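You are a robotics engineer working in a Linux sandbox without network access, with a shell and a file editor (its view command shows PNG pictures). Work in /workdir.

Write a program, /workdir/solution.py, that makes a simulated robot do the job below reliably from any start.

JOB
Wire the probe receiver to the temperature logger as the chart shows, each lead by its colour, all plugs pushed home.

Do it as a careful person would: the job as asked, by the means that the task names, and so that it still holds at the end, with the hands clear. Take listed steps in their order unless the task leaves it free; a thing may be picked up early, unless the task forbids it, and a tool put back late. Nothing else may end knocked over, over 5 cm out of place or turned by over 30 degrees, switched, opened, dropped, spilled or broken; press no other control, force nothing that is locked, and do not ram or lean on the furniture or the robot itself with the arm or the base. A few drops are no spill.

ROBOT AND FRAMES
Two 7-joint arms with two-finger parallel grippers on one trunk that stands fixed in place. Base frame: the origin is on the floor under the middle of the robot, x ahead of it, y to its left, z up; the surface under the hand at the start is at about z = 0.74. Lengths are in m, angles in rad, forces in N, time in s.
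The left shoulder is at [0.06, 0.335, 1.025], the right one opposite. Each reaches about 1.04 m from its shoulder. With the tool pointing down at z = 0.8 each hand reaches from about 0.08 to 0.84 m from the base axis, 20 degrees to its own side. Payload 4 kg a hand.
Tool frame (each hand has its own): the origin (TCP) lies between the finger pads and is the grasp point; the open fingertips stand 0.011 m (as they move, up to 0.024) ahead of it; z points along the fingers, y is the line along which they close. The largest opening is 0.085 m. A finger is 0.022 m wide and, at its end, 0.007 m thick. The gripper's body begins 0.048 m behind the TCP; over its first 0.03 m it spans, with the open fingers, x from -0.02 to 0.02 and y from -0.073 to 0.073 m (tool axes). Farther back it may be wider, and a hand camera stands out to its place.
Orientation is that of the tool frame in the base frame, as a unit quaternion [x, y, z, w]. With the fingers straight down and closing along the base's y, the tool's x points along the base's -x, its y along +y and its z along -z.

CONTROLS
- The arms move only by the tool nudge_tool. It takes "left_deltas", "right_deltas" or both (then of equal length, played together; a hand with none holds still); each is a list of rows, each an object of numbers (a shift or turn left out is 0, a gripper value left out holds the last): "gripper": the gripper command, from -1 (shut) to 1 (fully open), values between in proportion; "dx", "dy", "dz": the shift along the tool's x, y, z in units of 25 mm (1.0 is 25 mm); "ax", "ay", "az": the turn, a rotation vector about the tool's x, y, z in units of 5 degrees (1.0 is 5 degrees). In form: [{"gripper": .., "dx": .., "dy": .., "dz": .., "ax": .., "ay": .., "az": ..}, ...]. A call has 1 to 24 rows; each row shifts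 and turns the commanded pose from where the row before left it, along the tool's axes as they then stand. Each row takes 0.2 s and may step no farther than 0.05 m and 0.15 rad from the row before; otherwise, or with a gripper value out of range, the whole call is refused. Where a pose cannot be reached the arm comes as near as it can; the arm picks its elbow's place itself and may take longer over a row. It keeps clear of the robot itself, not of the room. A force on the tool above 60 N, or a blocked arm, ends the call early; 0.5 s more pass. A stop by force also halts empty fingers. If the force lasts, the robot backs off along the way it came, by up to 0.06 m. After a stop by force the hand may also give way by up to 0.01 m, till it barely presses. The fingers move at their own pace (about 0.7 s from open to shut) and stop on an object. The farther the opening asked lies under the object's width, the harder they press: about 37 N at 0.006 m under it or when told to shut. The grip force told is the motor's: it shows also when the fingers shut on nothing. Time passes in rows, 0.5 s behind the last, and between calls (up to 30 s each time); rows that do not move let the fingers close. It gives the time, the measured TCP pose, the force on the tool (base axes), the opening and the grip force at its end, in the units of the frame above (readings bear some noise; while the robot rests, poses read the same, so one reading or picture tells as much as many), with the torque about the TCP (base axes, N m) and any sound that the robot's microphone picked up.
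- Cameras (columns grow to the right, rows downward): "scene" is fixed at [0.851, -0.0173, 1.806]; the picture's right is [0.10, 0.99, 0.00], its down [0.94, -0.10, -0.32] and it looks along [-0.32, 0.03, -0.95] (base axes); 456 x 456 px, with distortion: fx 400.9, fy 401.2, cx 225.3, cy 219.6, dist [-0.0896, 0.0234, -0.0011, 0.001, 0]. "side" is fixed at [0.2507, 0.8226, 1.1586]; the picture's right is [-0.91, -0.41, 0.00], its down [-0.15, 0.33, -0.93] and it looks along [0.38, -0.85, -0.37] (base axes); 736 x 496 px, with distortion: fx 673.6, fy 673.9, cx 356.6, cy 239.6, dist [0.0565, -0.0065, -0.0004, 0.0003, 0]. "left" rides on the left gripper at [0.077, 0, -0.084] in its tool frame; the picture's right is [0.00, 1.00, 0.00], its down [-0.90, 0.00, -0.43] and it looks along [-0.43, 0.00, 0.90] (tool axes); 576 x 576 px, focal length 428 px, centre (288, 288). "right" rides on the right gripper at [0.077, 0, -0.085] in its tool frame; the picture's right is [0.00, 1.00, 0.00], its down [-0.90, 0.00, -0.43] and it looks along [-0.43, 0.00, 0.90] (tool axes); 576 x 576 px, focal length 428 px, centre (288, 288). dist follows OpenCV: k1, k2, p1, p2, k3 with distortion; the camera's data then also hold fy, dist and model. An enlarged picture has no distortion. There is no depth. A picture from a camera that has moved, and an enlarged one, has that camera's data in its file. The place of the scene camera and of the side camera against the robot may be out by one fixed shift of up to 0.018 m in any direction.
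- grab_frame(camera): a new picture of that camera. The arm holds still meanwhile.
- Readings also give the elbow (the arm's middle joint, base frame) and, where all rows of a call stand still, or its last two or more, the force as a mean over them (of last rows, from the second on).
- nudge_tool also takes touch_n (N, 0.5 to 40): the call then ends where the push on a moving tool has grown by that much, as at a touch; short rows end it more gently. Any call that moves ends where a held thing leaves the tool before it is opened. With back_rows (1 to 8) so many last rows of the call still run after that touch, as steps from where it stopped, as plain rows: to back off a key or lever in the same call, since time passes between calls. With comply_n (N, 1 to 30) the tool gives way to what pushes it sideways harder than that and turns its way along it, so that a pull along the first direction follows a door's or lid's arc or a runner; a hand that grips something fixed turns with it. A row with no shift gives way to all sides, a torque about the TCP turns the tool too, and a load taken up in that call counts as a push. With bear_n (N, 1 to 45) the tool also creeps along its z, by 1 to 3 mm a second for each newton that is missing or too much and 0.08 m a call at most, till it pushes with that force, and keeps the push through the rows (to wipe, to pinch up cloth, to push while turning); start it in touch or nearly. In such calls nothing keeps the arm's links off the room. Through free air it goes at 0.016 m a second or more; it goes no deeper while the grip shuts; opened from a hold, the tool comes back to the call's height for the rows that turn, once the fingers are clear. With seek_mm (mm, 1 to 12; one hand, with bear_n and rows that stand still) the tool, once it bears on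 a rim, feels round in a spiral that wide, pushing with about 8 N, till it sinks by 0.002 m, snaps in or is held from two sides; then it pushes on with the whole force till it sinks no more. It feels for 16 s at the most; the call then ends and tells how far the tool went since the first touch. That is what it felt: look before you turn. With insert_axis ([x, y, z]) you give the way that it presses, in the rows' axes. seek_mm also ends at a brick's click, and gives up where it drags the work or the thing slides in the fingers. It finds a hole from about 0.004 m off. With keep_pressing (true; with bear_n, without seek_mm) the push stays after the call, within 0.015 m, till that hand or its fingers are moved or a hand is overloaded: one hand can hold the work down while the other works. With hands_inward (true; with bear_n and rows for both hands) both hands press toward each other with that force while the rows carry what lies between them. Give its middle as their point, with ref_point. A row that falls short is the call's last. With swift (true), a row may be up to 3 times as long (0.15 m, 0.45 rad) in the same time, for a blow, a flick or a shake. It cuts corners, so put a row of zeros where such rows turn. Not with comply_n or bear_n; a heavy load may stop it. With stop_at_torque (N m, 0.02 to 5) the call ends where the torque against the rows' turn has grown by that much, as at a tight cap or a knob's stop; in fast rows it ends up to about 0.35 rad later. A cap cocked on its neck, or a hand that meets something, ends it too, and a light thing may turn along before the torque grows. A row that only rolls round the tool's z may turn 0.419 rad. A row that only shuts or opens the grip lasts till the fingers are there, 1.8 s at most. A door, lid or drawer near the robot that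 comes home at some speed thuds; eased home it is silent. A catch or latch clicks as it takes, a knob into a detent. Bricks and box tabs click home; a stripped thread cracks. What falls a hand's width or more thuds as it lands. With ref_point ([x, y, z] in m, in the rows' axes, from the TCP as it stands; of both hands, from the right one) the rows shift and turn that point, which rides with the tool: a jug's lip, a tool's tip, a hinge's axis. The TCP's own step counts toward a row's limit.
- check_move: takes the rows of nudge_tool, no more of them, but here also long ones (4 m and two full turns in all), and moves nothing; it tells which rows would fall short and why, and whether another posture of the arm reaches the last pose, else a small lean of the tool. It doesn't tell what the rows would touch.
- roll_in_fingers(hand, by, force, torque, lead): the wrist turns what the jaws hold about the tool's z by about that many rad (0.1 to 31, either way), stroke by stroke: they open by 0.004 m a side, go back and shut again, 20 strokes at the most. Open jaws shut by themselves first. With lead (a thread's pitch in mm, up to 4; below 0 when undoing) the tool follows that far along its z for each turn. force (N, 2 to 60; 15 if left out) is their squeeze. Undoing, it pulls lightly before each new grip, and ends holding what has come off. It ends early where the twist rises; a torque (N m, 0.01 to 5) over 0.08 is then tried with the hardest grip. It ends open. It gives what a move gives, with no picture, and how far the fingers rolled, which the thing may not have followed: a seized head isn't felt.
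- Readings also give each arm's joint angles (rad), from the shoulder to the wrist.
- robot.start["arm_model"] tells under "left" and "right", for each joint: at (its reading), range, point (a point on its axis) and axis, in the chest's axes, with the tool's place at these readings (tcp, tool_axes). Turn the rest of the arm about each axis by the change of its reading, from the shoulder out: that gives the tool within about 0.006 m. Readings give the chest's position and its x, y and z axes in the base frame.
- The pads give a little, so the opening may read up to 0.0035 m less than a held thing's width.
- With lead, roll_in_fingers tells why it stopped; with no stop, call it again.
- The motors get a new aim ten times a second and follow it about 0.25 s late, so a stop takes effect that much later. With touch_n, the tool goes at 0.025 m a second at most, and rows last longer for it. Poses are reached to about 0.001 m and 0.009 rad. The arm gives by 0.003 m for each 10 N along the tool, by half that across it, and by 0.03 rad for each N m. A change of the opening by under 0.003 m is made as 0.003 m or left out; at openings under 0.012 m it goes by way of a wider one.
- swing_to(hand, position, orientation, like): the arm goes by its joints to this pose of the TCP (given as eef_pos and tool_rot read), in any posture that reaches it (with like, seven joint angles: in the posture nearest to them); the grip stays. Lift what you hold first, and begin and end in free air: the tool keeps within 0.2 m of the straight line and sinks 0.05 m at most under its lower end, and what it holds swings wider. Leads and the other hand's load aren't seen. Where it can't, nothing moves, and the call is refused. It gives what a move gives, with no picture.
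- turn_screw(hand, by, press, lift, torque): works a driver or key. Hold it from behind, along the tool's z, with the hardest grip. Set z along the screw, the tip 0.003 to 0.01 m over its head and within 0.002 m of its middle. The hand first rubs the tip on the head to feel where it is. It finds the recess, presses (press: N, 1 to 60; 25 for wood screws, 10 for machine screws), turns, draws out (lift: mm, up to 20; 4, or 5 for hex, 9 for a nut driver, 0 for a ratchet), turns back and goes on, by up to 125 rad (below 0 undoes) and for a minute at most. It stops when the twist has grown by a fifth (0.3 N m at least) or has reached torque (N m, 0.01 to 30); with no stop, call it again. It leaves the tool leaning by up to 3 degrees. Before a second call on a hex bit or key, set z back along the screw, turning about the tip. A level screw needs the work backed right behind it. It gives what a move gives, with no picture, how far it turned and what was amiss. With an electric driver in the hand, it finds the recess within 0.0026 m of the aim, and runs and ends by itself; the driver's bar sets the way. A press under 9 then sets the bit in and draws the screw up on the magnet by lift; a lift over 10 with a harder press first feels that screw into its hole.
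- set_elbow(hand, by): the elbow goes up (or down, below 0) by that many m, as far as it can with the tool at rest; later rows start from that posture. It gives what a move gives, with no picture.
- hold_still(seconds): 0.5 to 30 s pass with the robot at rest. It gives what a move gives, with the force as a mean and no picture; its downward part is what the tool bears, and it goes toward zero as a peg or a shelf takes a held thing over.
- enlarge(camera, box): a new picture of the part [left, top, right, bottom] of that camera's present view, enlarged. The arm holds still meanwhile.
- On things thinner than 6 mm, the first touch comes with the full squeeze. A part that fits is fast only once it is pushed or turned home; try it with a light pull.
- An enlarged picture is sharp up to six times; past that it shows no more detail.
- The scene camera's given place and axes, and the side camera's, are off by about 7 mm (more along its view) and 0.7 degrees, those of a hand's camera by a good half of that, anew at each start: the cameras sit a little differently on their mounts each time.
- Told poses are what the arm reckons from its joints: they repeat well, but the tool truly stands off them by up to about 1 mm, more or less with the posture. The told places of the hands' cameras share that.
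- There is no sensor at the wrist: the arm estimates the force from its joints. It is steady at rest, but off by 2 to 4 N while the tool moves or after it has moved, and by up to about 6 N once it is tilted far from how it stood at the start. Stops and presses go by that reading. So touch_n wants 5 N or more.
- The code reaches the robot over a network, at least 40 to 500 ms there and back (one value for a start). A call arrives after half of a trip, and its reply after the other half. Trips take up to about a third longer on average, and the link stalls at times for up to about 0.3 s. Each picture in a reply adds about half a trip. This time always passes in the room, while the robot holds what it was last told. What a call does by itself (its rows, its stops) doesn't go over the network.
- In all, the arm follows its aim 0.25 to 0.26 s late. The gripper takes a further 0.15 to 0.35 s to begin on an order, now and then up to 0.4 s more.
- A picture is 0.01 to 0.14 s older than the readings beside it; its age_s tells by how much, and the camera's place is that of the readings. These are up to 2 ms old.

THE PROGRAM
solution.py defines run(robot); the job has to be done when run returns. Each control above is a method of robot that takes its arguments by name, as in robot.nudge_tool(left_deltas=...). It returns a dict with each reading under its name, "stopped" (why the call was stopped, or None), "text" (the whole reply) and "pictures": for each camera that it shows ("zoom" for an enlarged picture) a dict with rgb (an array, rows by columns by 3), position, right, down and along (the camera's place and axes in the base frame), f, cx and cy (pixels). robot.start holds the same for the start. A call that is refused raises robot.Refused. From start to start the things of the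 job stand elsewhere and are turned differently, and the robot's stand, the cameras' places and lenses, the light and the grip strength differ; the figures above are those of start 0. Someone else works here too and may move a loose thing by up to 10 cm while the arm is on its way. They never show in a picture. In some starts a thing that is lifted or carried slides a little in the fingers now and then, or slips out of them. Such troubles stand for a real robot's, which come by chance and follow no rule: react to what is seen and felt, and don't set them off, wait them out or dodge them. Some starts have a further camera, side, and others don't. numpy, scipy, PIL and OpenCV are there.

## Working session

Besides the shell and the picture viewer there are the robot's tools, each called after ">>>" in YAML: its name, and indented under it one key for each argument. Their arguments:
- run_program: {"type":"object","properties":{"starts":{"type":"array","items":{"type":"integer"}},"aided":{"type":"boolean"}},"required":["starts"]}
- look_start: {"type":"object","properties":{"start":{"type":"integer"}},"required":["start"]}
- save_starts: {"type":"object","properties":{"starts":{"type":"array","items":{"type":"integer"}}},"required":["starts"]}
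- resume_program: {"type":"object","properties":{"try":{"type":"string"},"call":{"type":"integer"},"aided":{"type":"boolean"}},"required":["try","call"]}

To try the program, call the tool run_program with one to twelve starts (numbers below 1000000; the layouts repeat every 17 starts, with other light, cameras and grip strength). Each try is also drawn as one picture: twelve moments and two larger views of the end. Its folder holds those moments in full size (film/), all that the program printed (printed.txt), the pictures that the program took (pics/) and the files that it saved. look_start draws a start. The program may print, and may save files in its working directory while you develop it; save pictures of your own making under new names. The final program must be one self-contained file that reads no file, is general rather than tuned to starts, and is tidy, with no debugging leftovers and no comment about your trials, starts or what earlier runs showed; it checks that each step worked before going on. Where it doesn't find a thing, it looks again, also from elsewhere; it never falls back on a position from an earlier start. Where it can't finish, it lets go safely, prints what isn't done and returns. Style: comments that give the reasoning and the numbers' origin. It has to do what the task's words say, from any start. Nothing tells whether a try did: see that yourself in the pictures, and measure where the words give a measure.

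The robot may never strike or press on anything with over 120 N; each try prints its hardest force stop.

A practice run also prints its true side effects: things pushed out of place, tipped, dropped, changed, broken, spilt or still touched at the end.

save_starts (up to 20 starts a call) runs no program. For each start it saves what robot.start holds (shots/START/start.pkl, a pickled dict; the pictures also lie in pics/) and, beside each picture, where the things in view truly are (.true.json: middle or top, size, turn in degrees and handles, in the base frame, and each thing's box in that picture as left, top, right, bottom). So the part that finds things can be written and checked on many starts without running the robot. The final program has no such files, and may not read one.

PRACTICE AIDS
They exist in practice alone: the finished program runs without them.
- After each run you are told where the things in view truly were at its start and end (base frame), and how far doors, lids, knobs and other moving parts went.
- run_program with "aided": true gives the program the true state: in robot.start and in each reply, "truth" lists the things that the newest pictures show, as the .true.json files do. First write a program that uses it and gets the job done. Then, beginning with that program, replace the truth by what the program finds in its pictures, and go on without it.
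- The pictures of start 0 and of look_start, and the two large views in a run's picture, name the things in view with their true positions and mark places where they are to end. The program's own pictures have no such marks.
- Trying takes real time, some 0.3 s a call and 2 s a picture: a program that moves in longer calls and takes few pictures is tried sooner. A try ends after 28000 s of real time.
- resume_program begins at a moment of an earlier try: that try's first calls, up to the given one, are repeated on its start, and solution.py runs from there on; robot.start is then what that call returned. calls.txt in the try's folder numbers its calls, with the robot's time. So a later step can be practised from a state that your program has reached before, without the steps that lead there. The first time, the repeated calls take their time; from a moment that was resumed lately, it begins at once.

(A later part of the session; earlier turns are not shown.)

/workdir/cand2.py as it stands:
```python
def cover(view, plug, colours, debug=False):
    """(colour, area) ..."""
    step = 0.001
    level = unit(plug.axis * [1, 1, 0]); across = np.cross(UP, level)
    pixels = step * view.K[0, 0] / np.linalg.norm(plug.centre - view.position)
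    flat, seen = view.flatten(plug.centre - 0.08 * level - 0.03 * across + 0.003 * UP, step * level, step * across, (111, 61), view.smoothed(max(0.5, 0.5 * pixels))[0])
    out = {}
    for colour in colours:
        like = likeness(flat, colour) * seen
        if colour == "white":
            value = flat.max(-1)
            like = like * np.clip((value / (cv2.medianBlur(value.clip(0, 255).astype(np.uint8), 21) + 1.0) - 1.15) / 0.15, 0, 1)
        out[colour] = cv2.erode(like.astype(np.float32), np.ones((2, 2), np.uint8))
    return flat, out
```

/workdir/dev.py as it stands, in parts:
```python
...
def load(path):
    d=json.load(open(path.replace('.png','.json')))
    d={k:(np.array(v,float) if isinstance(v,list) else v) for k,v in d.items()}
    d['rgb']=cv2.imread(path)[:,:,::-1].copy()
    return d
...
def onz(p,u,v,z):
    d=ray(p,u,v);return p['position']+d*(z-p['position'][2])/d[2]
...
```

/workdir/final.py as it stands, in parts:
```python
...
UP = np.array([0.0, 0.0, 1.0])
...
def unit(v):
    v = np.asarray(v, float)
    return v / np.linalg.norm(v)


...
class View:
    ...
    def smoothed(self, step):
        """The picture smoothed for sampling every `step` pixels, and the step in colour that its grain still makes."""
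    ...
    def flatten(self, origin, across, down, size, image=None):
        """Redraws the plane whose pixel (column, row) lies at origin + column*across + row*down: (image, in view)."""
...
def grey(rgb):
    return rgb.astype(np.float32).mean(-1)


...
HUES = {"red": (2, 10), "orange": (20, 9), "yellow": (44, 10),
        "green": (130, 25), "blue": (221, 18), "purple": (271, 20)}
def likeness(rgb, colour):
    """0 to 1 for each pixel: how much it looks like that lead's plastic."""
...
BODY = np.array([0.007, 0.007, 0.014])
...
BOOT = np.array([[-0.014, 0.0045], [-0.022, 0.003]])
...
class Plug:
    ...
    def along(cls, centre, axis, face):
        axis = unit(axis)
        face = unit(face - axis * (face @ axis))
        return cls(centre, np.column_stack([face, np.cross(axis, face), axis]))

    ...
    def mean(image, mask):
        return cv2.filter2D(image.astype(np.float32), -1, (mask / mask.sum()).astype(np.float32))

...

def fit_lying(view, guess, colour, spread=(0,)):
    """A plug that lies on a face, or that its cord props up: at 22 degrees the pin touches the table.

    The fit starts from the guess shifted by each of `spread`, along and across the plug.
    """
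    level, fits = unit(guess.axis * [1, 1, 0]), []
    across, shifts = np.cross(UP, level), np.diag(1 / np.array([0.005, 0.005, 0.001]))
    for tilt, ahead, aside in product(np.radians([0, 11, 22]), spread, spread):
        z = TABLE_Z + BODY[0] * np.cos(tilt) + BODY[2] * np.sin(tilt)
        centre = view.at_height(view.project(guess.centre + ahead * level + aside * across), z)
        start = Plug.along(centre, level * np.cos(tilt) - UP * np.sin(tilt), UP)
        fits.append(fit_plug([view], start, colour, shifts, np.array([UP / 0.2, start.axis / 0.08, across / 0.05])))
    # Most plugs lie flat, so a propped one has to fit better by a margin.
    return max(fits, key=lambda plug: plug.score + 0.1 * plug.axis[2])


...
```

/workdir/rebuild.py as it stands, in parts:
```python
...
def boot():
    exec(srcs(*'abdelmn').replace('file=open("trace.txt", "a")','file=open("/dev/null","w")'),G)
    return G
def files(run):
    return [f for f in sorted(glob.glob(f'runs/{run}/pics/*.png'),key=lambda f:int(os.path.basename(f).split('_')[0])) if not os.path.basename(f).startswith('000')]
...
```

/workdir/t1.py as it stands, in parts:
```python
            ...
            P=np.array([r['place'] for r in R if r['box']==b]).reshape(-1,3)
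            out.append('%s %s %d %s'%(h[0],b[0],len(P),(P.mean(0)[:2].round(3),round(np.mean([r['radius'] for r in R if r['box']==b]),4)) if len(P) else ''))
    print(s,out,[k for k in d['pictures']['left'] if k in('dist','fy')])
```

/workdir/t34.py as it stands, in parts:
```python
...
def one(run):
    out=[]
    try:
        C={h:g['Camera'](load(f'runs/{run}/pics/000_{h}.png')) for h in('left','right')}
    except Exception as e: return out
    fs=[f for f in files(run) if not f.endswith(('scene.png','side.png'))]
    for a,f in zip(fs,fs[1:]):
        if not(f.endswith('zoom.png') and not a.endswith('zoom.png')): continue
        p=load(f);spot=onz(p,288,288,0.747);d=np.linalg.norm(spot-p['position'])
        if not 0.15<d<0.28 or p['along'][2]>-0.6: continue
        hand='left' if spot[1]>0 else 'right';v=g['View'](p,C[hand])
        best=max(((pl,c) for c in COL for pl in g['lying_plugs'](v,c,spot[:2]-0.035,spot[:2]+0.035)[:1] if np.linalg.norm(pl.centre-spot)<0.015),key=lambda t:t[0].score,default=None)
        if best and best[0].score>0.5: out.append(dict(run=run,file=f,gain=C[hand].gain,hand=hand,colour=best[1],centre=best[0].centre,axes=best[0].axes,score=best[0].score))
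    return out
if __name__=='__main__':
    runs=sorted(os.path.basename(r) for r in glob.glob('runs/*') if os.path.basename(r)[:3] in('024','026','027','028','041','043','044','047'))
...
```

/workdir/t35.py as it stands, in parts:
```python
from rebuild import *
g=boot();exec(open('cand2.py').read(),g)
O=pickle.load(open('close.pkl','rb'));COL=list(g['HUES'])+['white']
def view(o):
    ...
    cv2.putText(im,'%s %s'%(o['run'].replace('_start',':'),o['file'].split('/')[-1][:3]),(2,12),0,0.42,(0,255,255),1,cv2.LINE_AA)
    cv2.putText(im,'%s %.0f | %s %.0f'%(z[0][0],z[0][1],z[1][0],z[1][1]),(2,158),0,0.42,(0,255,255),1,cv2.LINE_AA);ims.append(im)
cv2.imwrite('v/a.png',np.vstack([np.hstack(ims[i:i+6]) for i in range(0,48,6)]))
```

View /workdir/v/a.png

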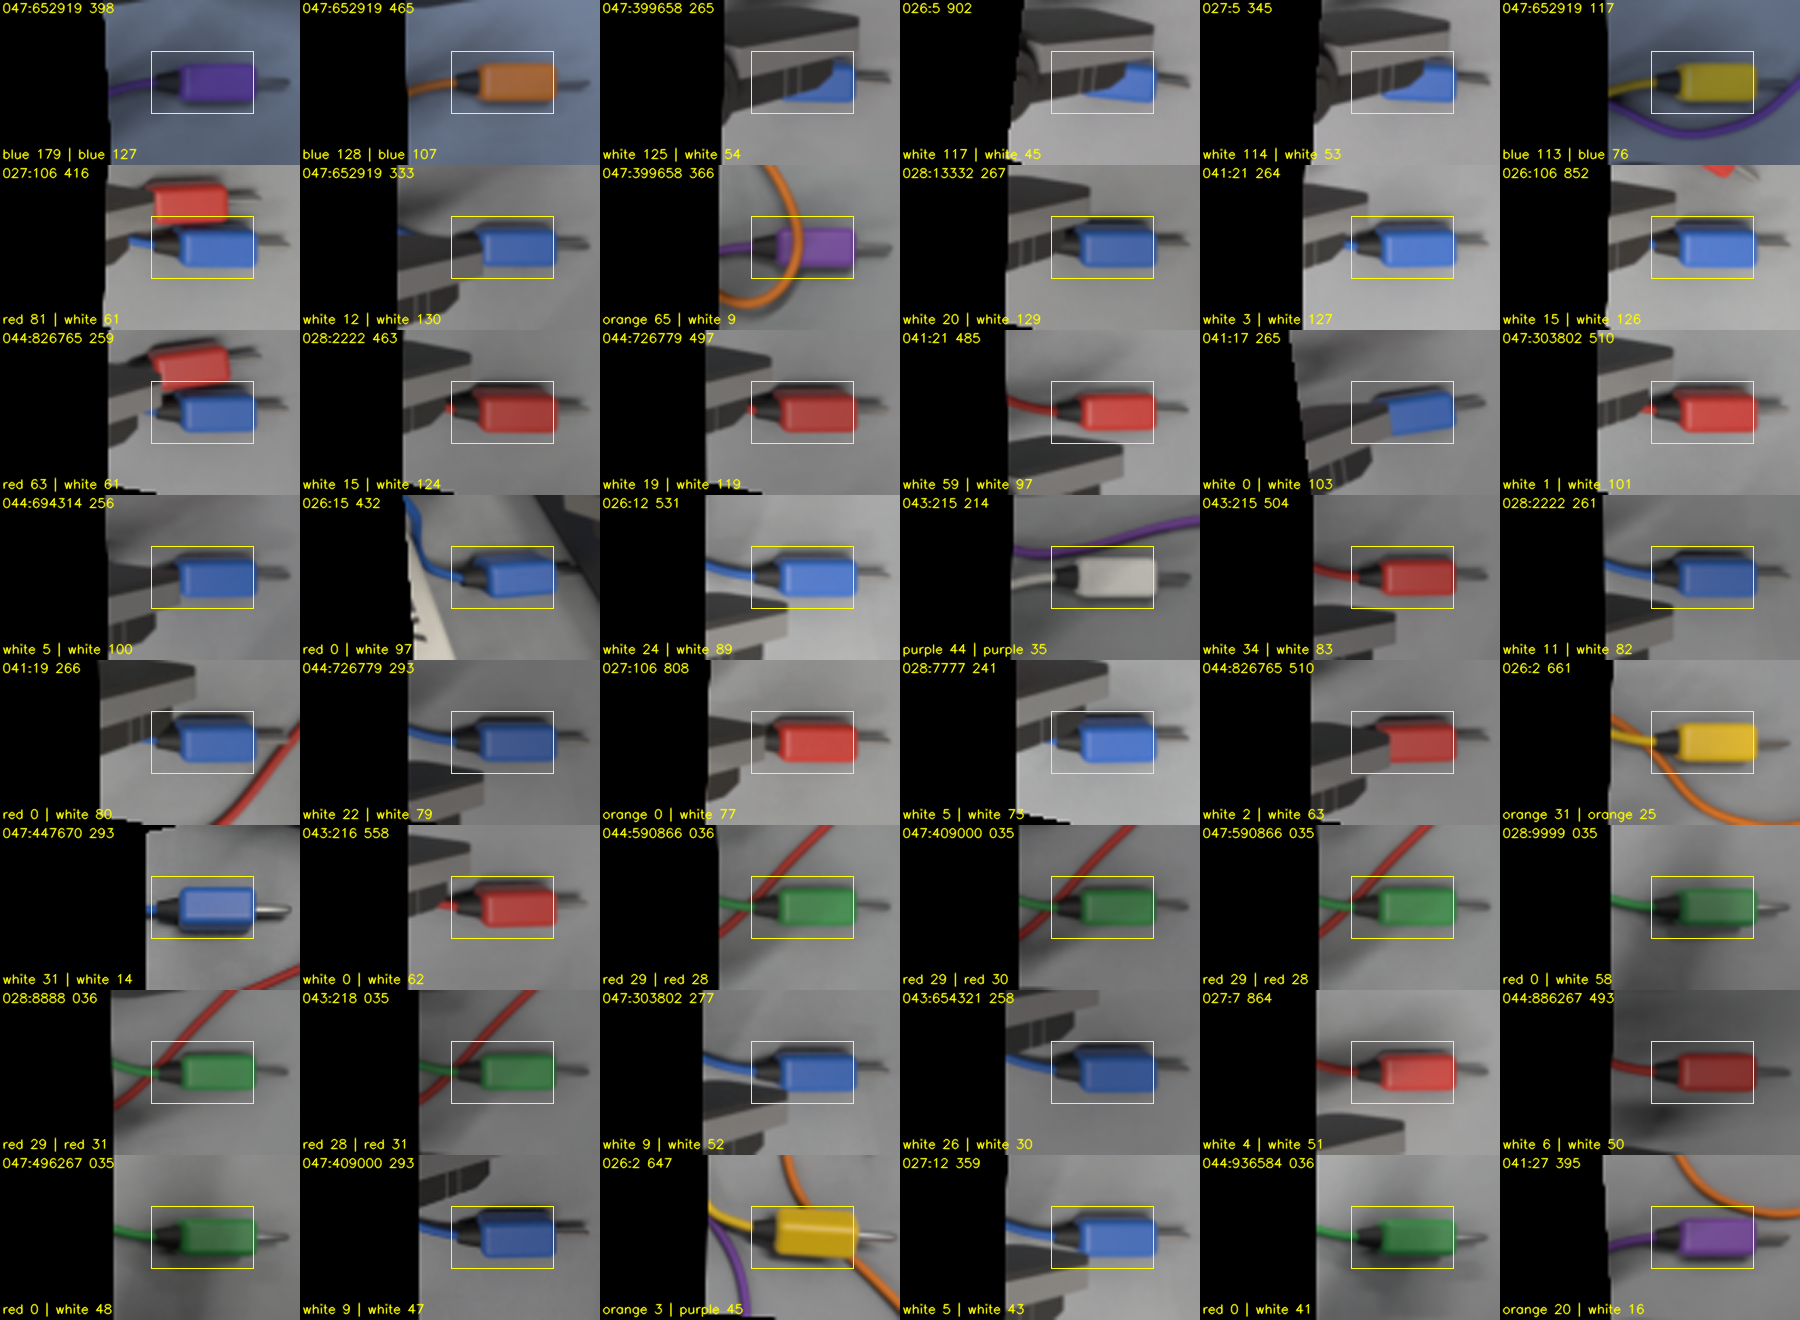

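```bash
cd /workdir && cat > t36.py <<'E'
from rebuild import *
g=boot();exec(open('cand2.py').read(),g)
O=pickle.load(open('close.pkl','rb'));COL=list(g['HUES'])+['white']
R=[]
for o in O:
    if '652919' in o['run']: continue
    fs=files(o['run']);i=fs.index(o['file'])
    cand=[f for f in fs[:i] if f.endswith(o['hand']+'.png')][::-1][:5]
    f=next((f for f in cand if np.linalg.norm(onz(load(f),288,288,0.74)-[0.68,0.31*g['SIDE'][o['hand']],0.74])<0.02),None)
    if f is None: continue
    cam=g['Camera'](dict(rgb=np.ones((576,576,3))));cam.gain=o['gain'];v=g['View'](load(f),cam)
    p=g['fit_lying'](v,g['Plug'](o['centre'],o['axes']),o['colour'],(-0.004,0,0.004))
    if p.score<0.5: continue
    flat,M=g['cover'](v,p,[c for c in COL if c!=o['colour']])
    z=[max({c:m[a:b,c0:c1].sum() for c,m in M.items()}.items(),key=lambda t:t[1]) for a,b,c0,c1 in((27,34,58,92),(20,41,15,58))]
    R.append((dict(o,over=f,p=(p.centre,p.axes,p.score)),flat,z))
pickle.dump([r[0] for r in R],open('over.pkl','wb'))
for z in(0,1):
    print(np.histogram([r[2][z][1] for r in R],[0,1,3,6,10,15,20,30,50,1000])[0])
R.sort(key=lambda r:-max(5*r[2][0][1],r[2][1][1]))
ims=[]
for o,flat,z in R[:60]:
    im=cv2.resize(np.ascontiguousarray((255*(flat.clip(0,255)/255)**0.8)[:,:,::-1]).astype(np.uint8),None,fx=2.7,fy=2.7,interpolation=cv2.INTER_CUBIC)
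    cv2.putText(im,'%s %s'%(o['run'].replace('_start',':'),o['file'].split('/')[-1][:3]),(2,12),0,0.42,(0,255,255),1,cv2.LINE_AA)
    cv2.putText(im,'%s %.0f | %s %.0f'%(z[0][0],z[0][1],z[1][0],z[1][1]),(2,158),0,0.42,(0,255,255),1,cv2.LINE_AA);ims.append(im)
cv2.imwrite('v/a.png',np.vstack([np.hstack(ims[i:i+6]) for i in range(0,60,6)]))
E
time timeout 570 python t36.py
```

```text
[551   5   4   6   2   2   3   0   0]
[512   4   5   6   8   5  14   6  13]
real	2m27.364s
user	2m21.807s
sys	0m0.754s
```

View /workdir/v/a.png

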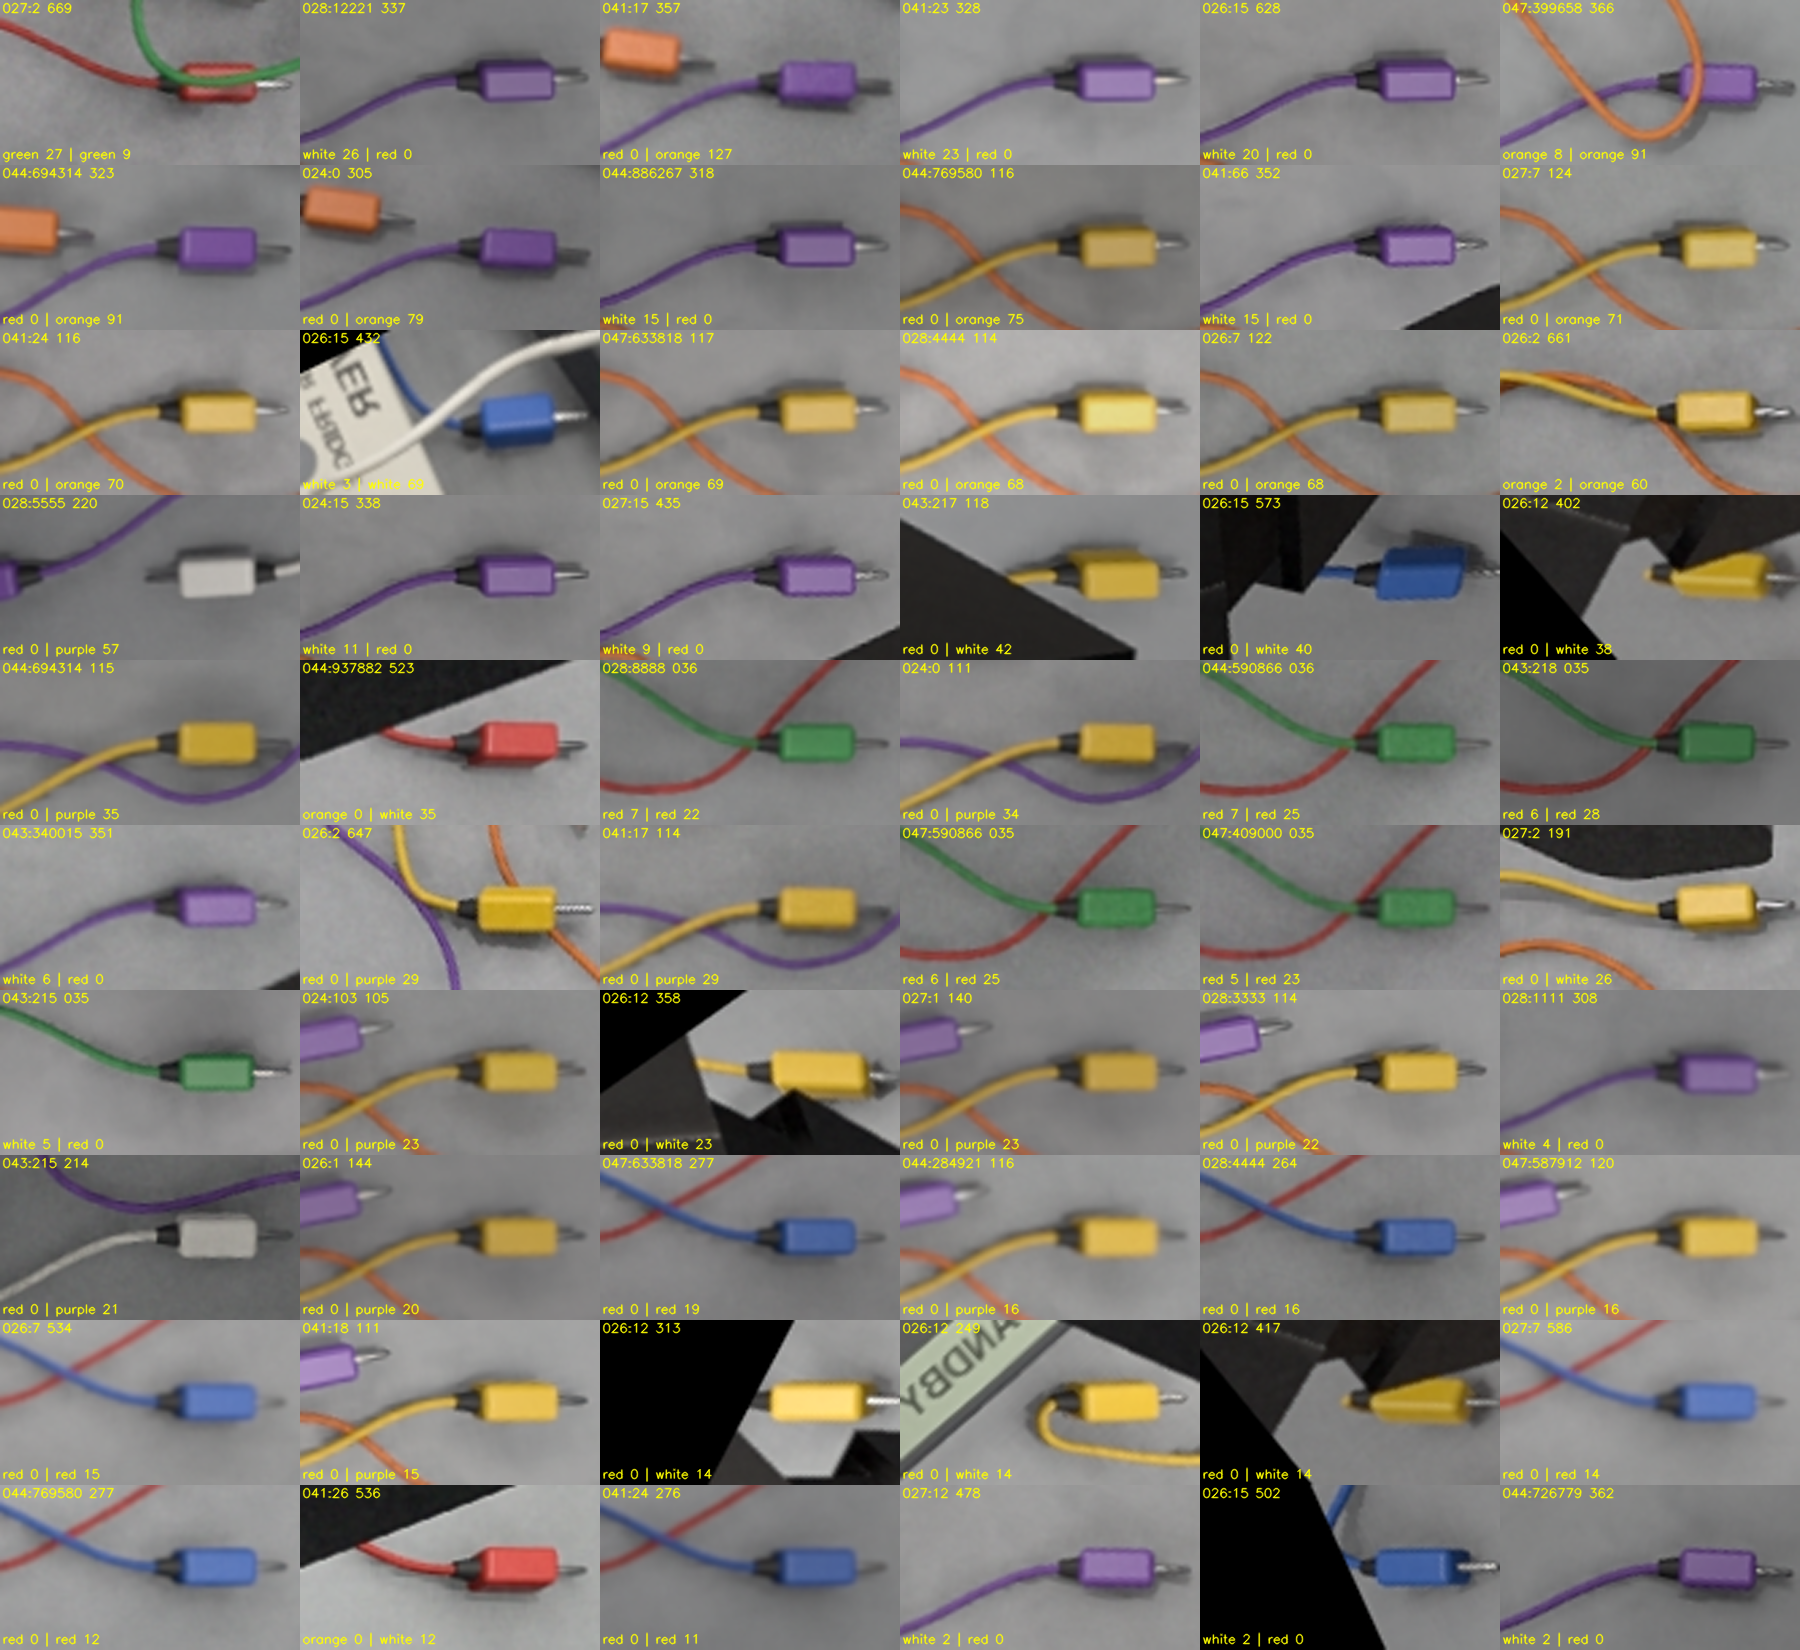

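```bash
cd /workdir && cat > cand3.py <<'E'
def lying_across(view, plug, colour, loose, debug=False):
    """Which of the loose leads lies over this plug or the first 0.04 m of its cord, and would be carried along."""
    level, step = unit(plug.axis * [1, 1, 0]), 0.001
    across = np.cross(UP, level)
    image, _ = view.smoothed(0.5 * step * view.K[0, 0] / np.linalg.norm(plug.centre - view.position))
    flat, _ = view.flatten(plug.centre + 0.012 * level - 0.04 * across, -step * level, step * across, (75, 81), image)
    aside, back = step * np.mgrid[-40:41, -12:63]
    # From the boot on, the cord may bend away by 45 degrees.
    wedge = abs(aside) < 0.0025 + np.maximum(back + BOOT[1, 0], 0)
    # Where two colours blur into each other they pass for a third, so all of them count. White is lighter than table.
    masks = {other: wedge & (likeness(flat, other) > 0.5) for other in {*HUES, *loose} - {colour}}
    if "white" in masks:
        masks["white"] &= flat.min(-1) > 1.2 * np.median(flat)
    # Over a cord that lies underneath, the lead itself makes a bridge.
    _, patches = cv2.connectedComponents(np.uint8(wedge & ~np.any(list(masks.values()), 0)))
    bridged = np.isin(patches[:, 0], patches[patches[:, -1] > 0, -1]).any()
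    # Across the plug alone, a cord covers 20 square mm of the wedge.
    other = max(loose, key=lambda other: masks[other].sum(), default=None)
    if debug: return bridged, other, masks[other].sum() if other else 0, flat, patches
    return other if other and not bridged and masks[other].sum() > 5 else None
E
cat > t37.py <<'E'
from rebuild import *
from multiprocessing import Pool
import sys
g=boot();exec(open('cand3.py').read(),g)
ORDER=['green','yellow','white','blue','purple','orange','red']
def view(f,gain):
    cam=g['Camera'](dict(rgb=np.ones((576,576,3))));cam.gain=gain;return g['View'](load(f),cam)
def tile(flat,t1,t2):
    im=cv2.resize(np.ascontiguousarray((255*(flat.clip(0,255)/255)**0.8)[:,:,::-1]).astype(np.uint8),None,fx=2.4,fy=2.4,interpolation=cv2.INTER_CUBIC)
    cv2.putText(im,t1,(2,12),0,0.4,(0,255,255),1,cv2.LINE_AA);cv2.putText(im,t2,(2,188),0,0.4,(0,255,255),1,cv2.LINE_AA);return im
def out(ims,name,n=10):
    while len(ims)%n: ims.append(ims[0]*0)
    cv2.imwrite(name,np.vstack([np.hstack(ims[i:i+n]) for i in range(0,len(ims),n)]))
def first(o):
    v=view(o['over'],o['gain']);r=[]
    for c in ORDER:
        for p in g['lying_plugs'](v,c,*(((0.3,0.12),(1.05,0.55)) if o['hand']=='left' else((0.3,-0.55),(1.05,-0.12))))[:2]:
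            if p.score>0.72: r.append((o['over'],o['gain'],c,p.centre,p.axes))
    return r
if __name__=='__main__':
    O=pickle.load(open('over.pkl','rb'))
    if not os.path.exists('allplugs.pkl'):
        F=[o for o in O if o['colour'] in('green','yellow') and o['run'][:3] in('041','043','044','047')]
        with Pool(2) as P: pickle.dump(sum(P.map(first,F,2),[]),open('allplugs.pkl','wb'))
    ims=[]
    for kind in('over','file'):
        n=0
        for o in O:
            p=g['Plug'](*o['p']) if kind=='over' else g['Plug'](o['centre'],o['axes'])
            b,c,a,flat,_=g['lying_across'](view(o[kind],o['gain']),p,o['colour'],ORDER[ORDER.index(o['colour'])+1:],True)
            if not b: n+=1;ims.append(tile(flat,o['run'].replace('_start',':')+' '+o[kind].split('/')[-1][:5],'%s %s %d'%(o['colour'],c,a)))
        print(kind,n,'of',len(O))
    while len(ims)%10: ims.append(ims[0]*0)
    A=pickle.load(open('allplugs.pkl','rb'));near=[]
    for f,gain,c,centre,axes in A:
        b,k,a,flat,_=g['lying_across'](view(f,gain),g['Plug'](centre,axes),c,[x for x in ORDER if x!=c],True)
        t=tile(flat,f.split('/')[1].replace('_start',':'),'%s %s %d'%(c,k,a))
        if not b: ims.append(t)
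        elif a>100: near.append((c,k,t))
    print(len(A),len(ims),len(near));out(ims[:90],'v/a.png');out([t for c,k,t in near if ORDER.index(k)<ORDER.index(c)][:60],'v/b.png')
E
time timeout 570 python t37.py
```

```text
over 3 of 573
file 2 of 573
672 10 81
real	6m18.990s
user	11m43.600s
sys	0m8.063s
```

View /workdir/v/a.png

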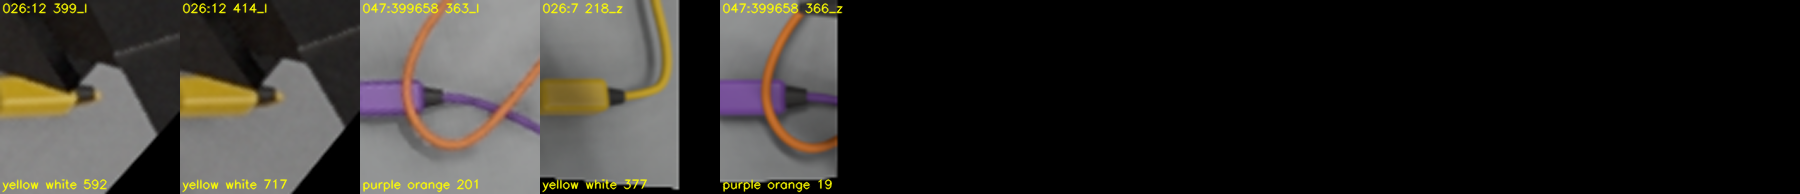

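View /workdir/v/b.png

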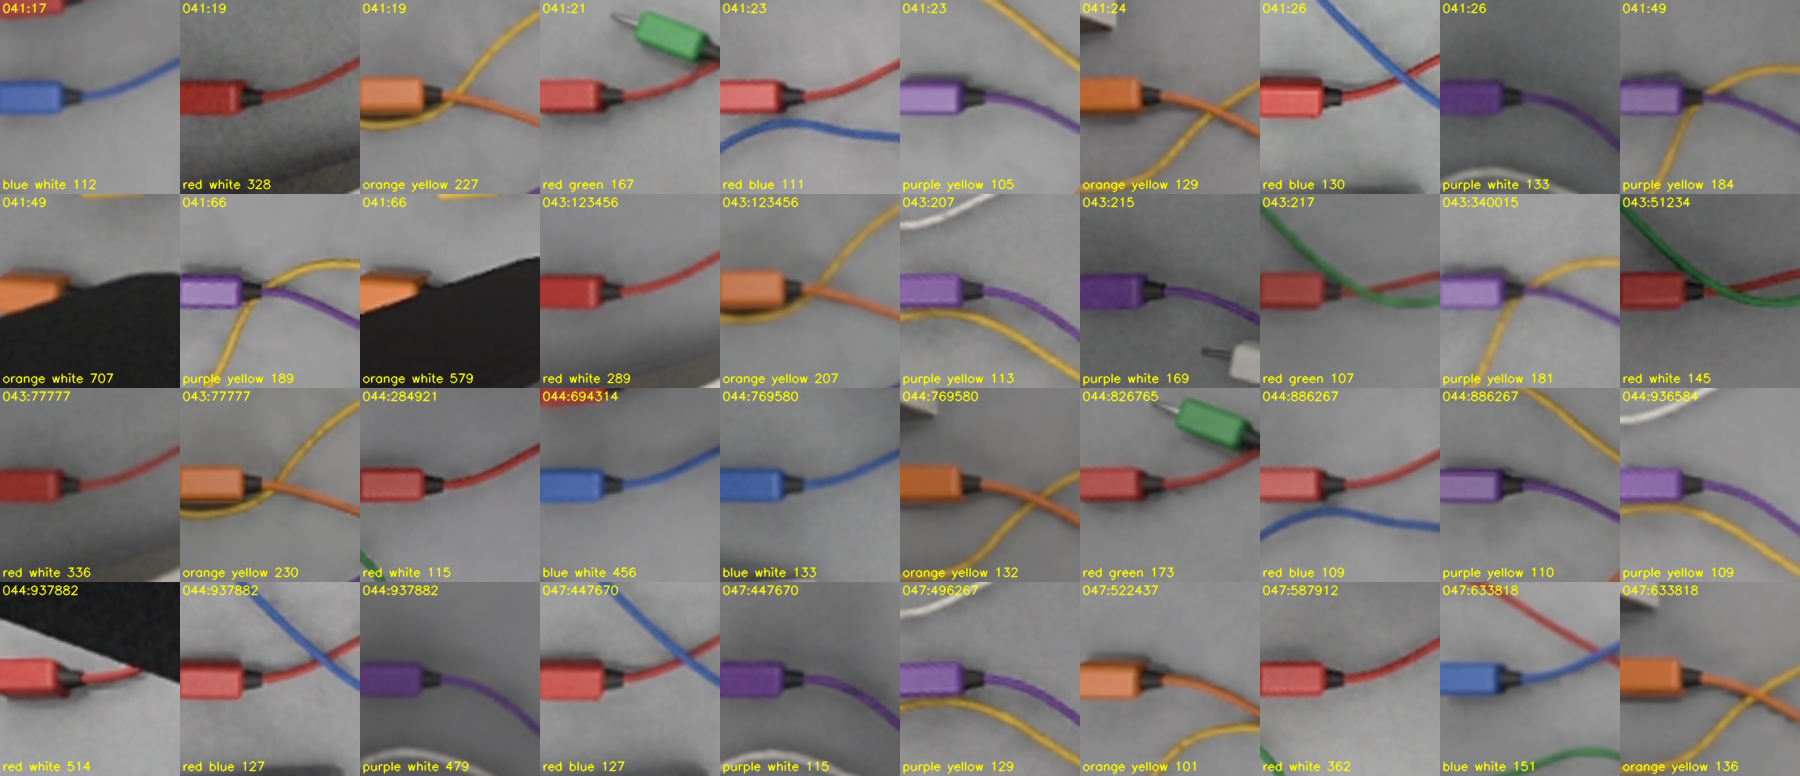

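```bash
cd /workdir && cat > cand3.py <<'E'
def lying_across(view, plug, colour, loose, debug=False):
    """Which of the loose leads lies over this plug or the first 0.04 m of its cord, and would be carried along."""
    level, step = unit(plug.axis * [1, 1, 0]), 0.001
    across = np.cross(UP, level)
    image, _ = view.smoothed(0.5 * step * view.K[0, 0] / np.linalg.norm(plug.centre - view.position))
    flat, _ = view.flatten(plug.centre + 0.012 * level - 0.06 * across, -step * level, step * across, (85, 121), image)
    aside, back = step * np.mgrid[-60:61, -12:73]
    masks = {each: likeness(flat, each) > 0.4 for each in (*HUES, "white")}
    # White differs from the table in being lighter than what lies on both sides of it.
    masks["white"] &= grey(flat) > 1.15 * cv2.morphologyEx(grey(flat), cv2.MORPH_OPEN, np.ones((17, 17)))
    # The lead is followed from its front; only over a cord that lies underneath does it run on unbroken.
    # Where two colours blur into each other they pass for a third, so any of them breaks it.
    other = np.any([masks[each] for each in {*HUES, *loose} - {colour}], 0)
    on_plug = (abs(aside) < 0.003) & (back < 0.003 - BOOT[1, 0])
    _, patches = cv2.connectedComponents(np.uint8(masks[colour] | on_plug & ~other))
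    run = np.hypot(aside, back + BODY[2]) * (patches == patches[60, 0]) * (patches > 0)
    at_end = np.hypot(aside - aside.flat[run.argmax()], back - back.flat[run.argmax()]) < 0.008
    areas = {each: (masks[each] & at_end).sum() for each in loose}
    c = max(areas, key=areas.get, default=None)
    if debug: return run.max() - BODY[2], c, areas.get(c, 0), flat, patches
E
cat > t38.py <<'E'
from t37 import *
O=pickle.load(open('over.pkl','rb'));ims=[];stat=[]
for kind in('over','file'):
    n=0
    for o in O:
        p=g['Plug'](*o['p']) if kind=='over' else g['Plug'](o['centre'],o['axes'])
        b,c,a,flat,_=g['lying_across'](view(o[kind],o['gain']),p,o['colour'],ORDER[ORDER.index(o['colour'])+1:],True)
        if kind=='over': stat.append((o['colour'],b))
        if b<0.062 and a>8: n+=1;ims.append(tile(flat[20:101,:75],o['run'].replace('_start',':')+' '+o[kind].split('/')[-1][:5],'%s %.0f %s %d'%(o['colour'],b*1000,c,a)))
    print(kind,n,'of',len(O))
for c in ORDER: print(c,np.mean([b>0.062 for k,b in stat if k==c]).round(2),end=' ')
while len(ims)%10: ims.append(ims[0]*0)
A=pickle.load(open('allplugs.pkl','rb'));near=[]
for f,gain,c,centre,axes in A:
    b,k,a,flat,_=g['lying_across'](view(f,gain),g['Plug'](centre,axes),c,[x for x in ORDER if x!=c],True)
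    if b<0.062 and a>8: ims.append(tile(flat[20:101,:75],f.split('/')[1].replace('_start',':'),'%s %.0f %s %d'%(c,b*1000,k,a)))
print(len(A),len(ims));out(ims[:90],'v/a.png')
E
time python t38.py
```

```text
over 11 of 573
file 151 of 573
green 1.0 yellow 0.87 white 0.87 blue 0.94 purple 0.99 orange 0.99 red 0.95 672 210
real	0m28.752s
user	0m28.548s
sys	0m0.660s
```

View /workdir/v/a.png

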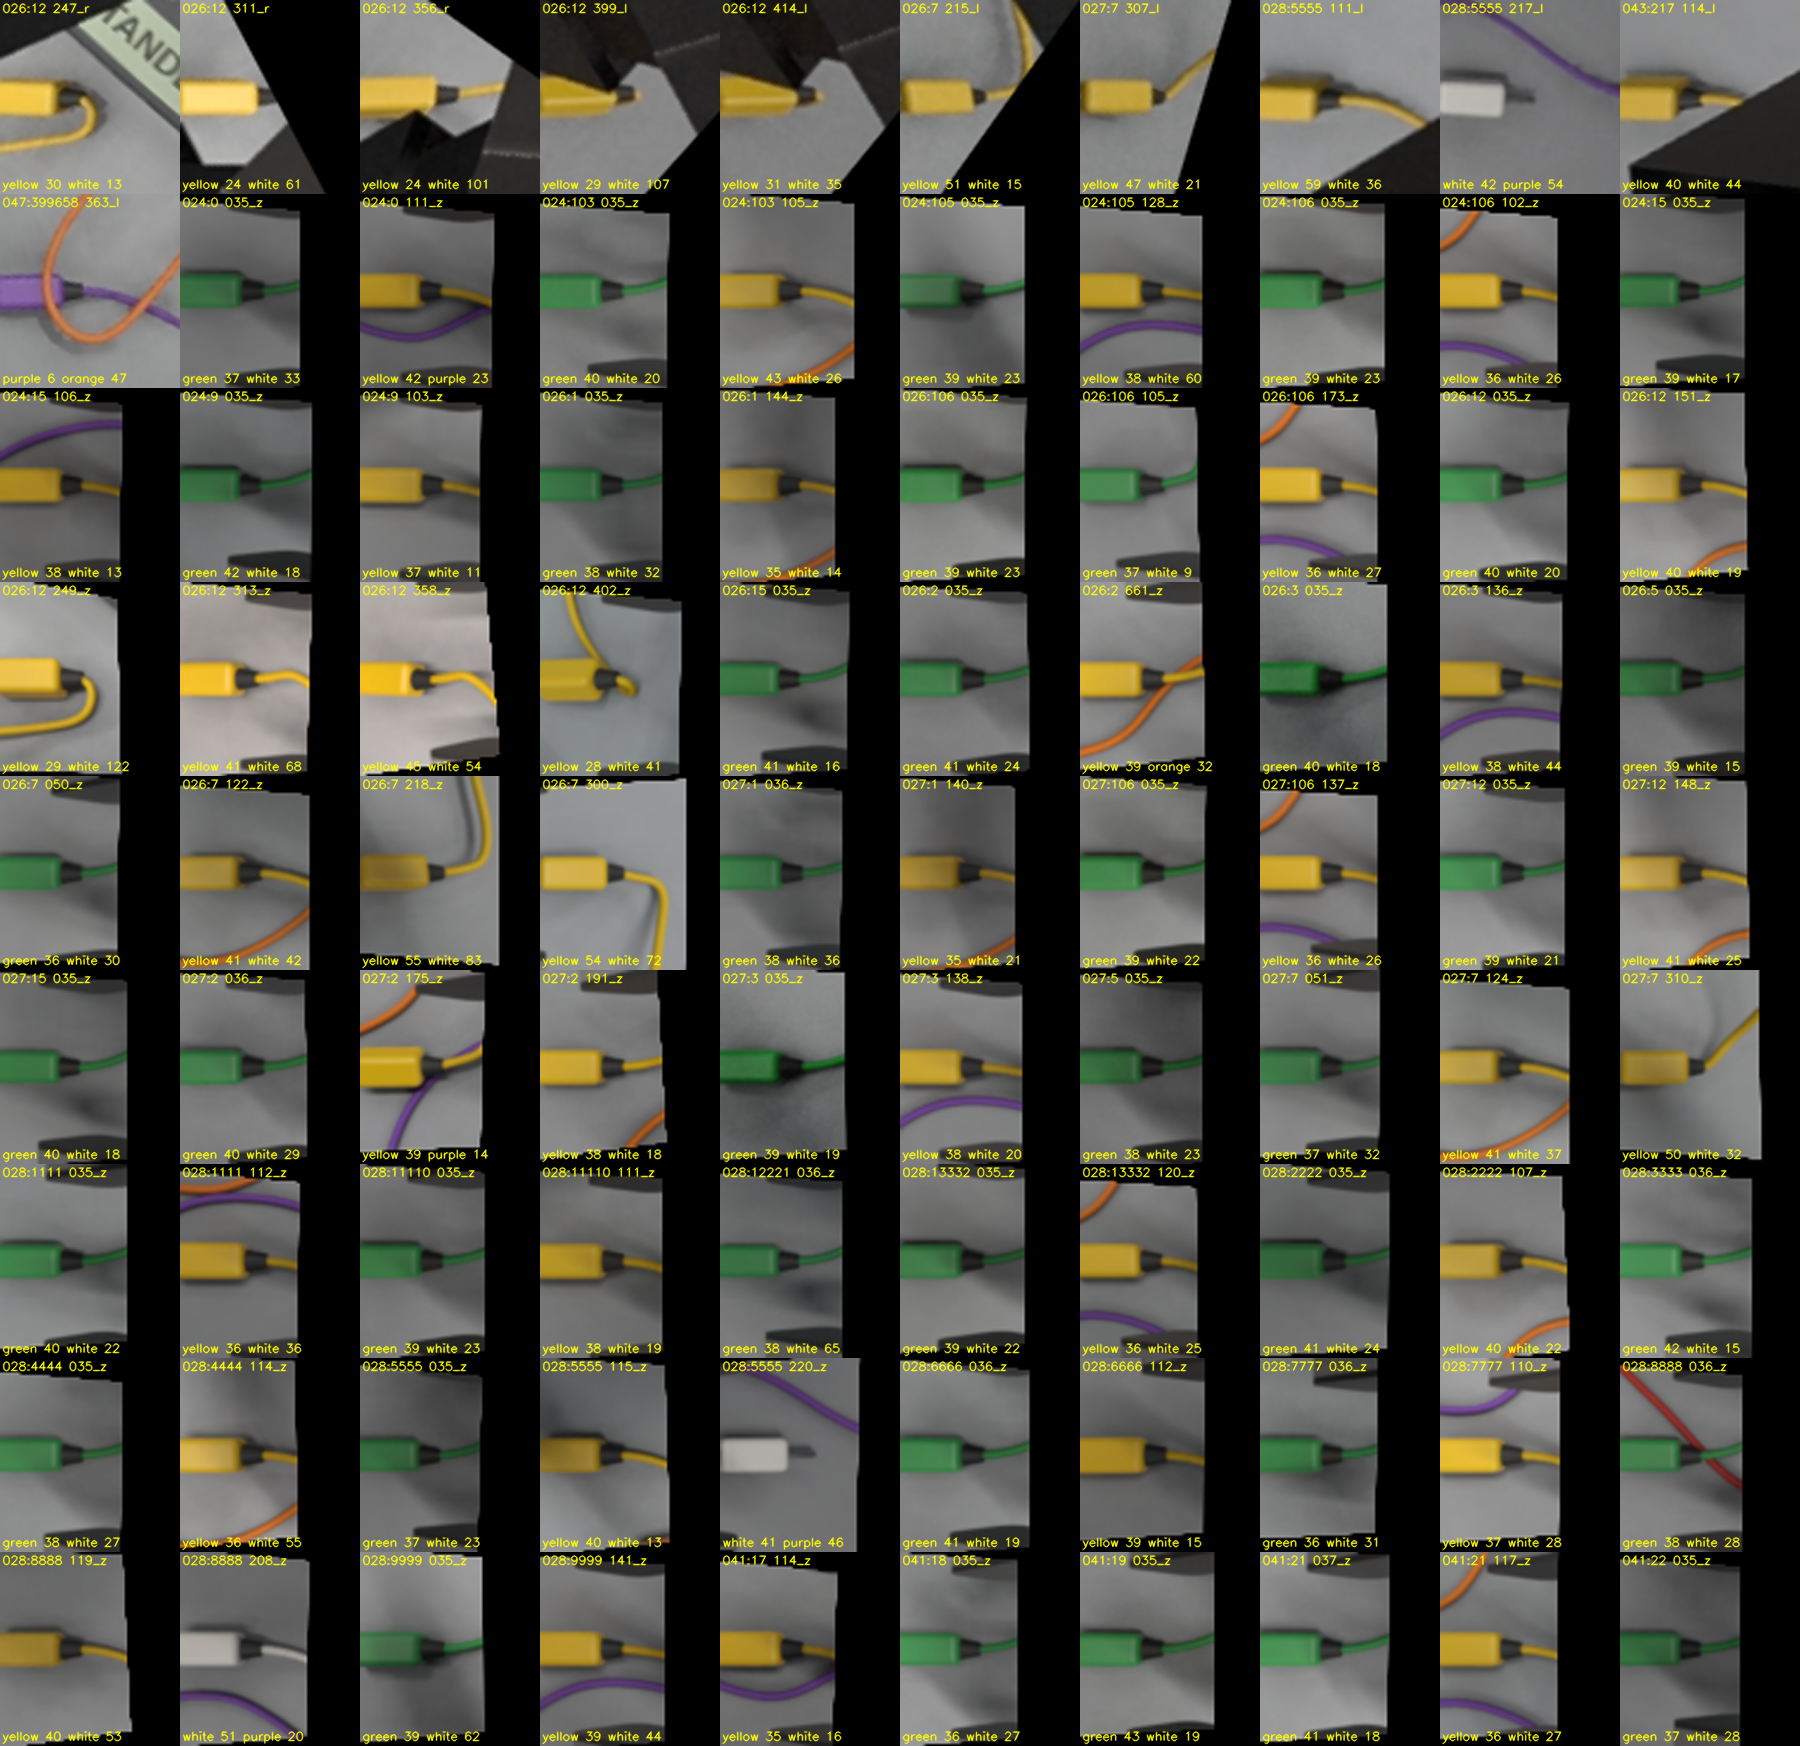

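```bash
cd /workdir && python - <<'E'
t=open('cand3.py').read()
a=t.index('    # White differs');b=t.index('    # The lead is followed')
t=t[:a]+'''    # White differs from the table in being lighter than the table as a whole, and than the table beside it.
    light = grey(flat)
    beside = cv2.morphologyEx(light, cv2.MORPH_OPEN, np.ones((17, 17)))
    masks["white"] &= light > 1.15 * np.maximum(beside, np.percentile(light, 75))
'''+t[b:]
open('cand3.py','w').write(t)
E
sed -i "s/for kind in('over','file'):/for kind in('over',):/" t38.py && python t38.py
```

```text
over 2 of 573
green 1.0 yellow 0.87 white 0.85 blue 0.94 purple 0.99 orange 0.99 red 0.95 672 22
```

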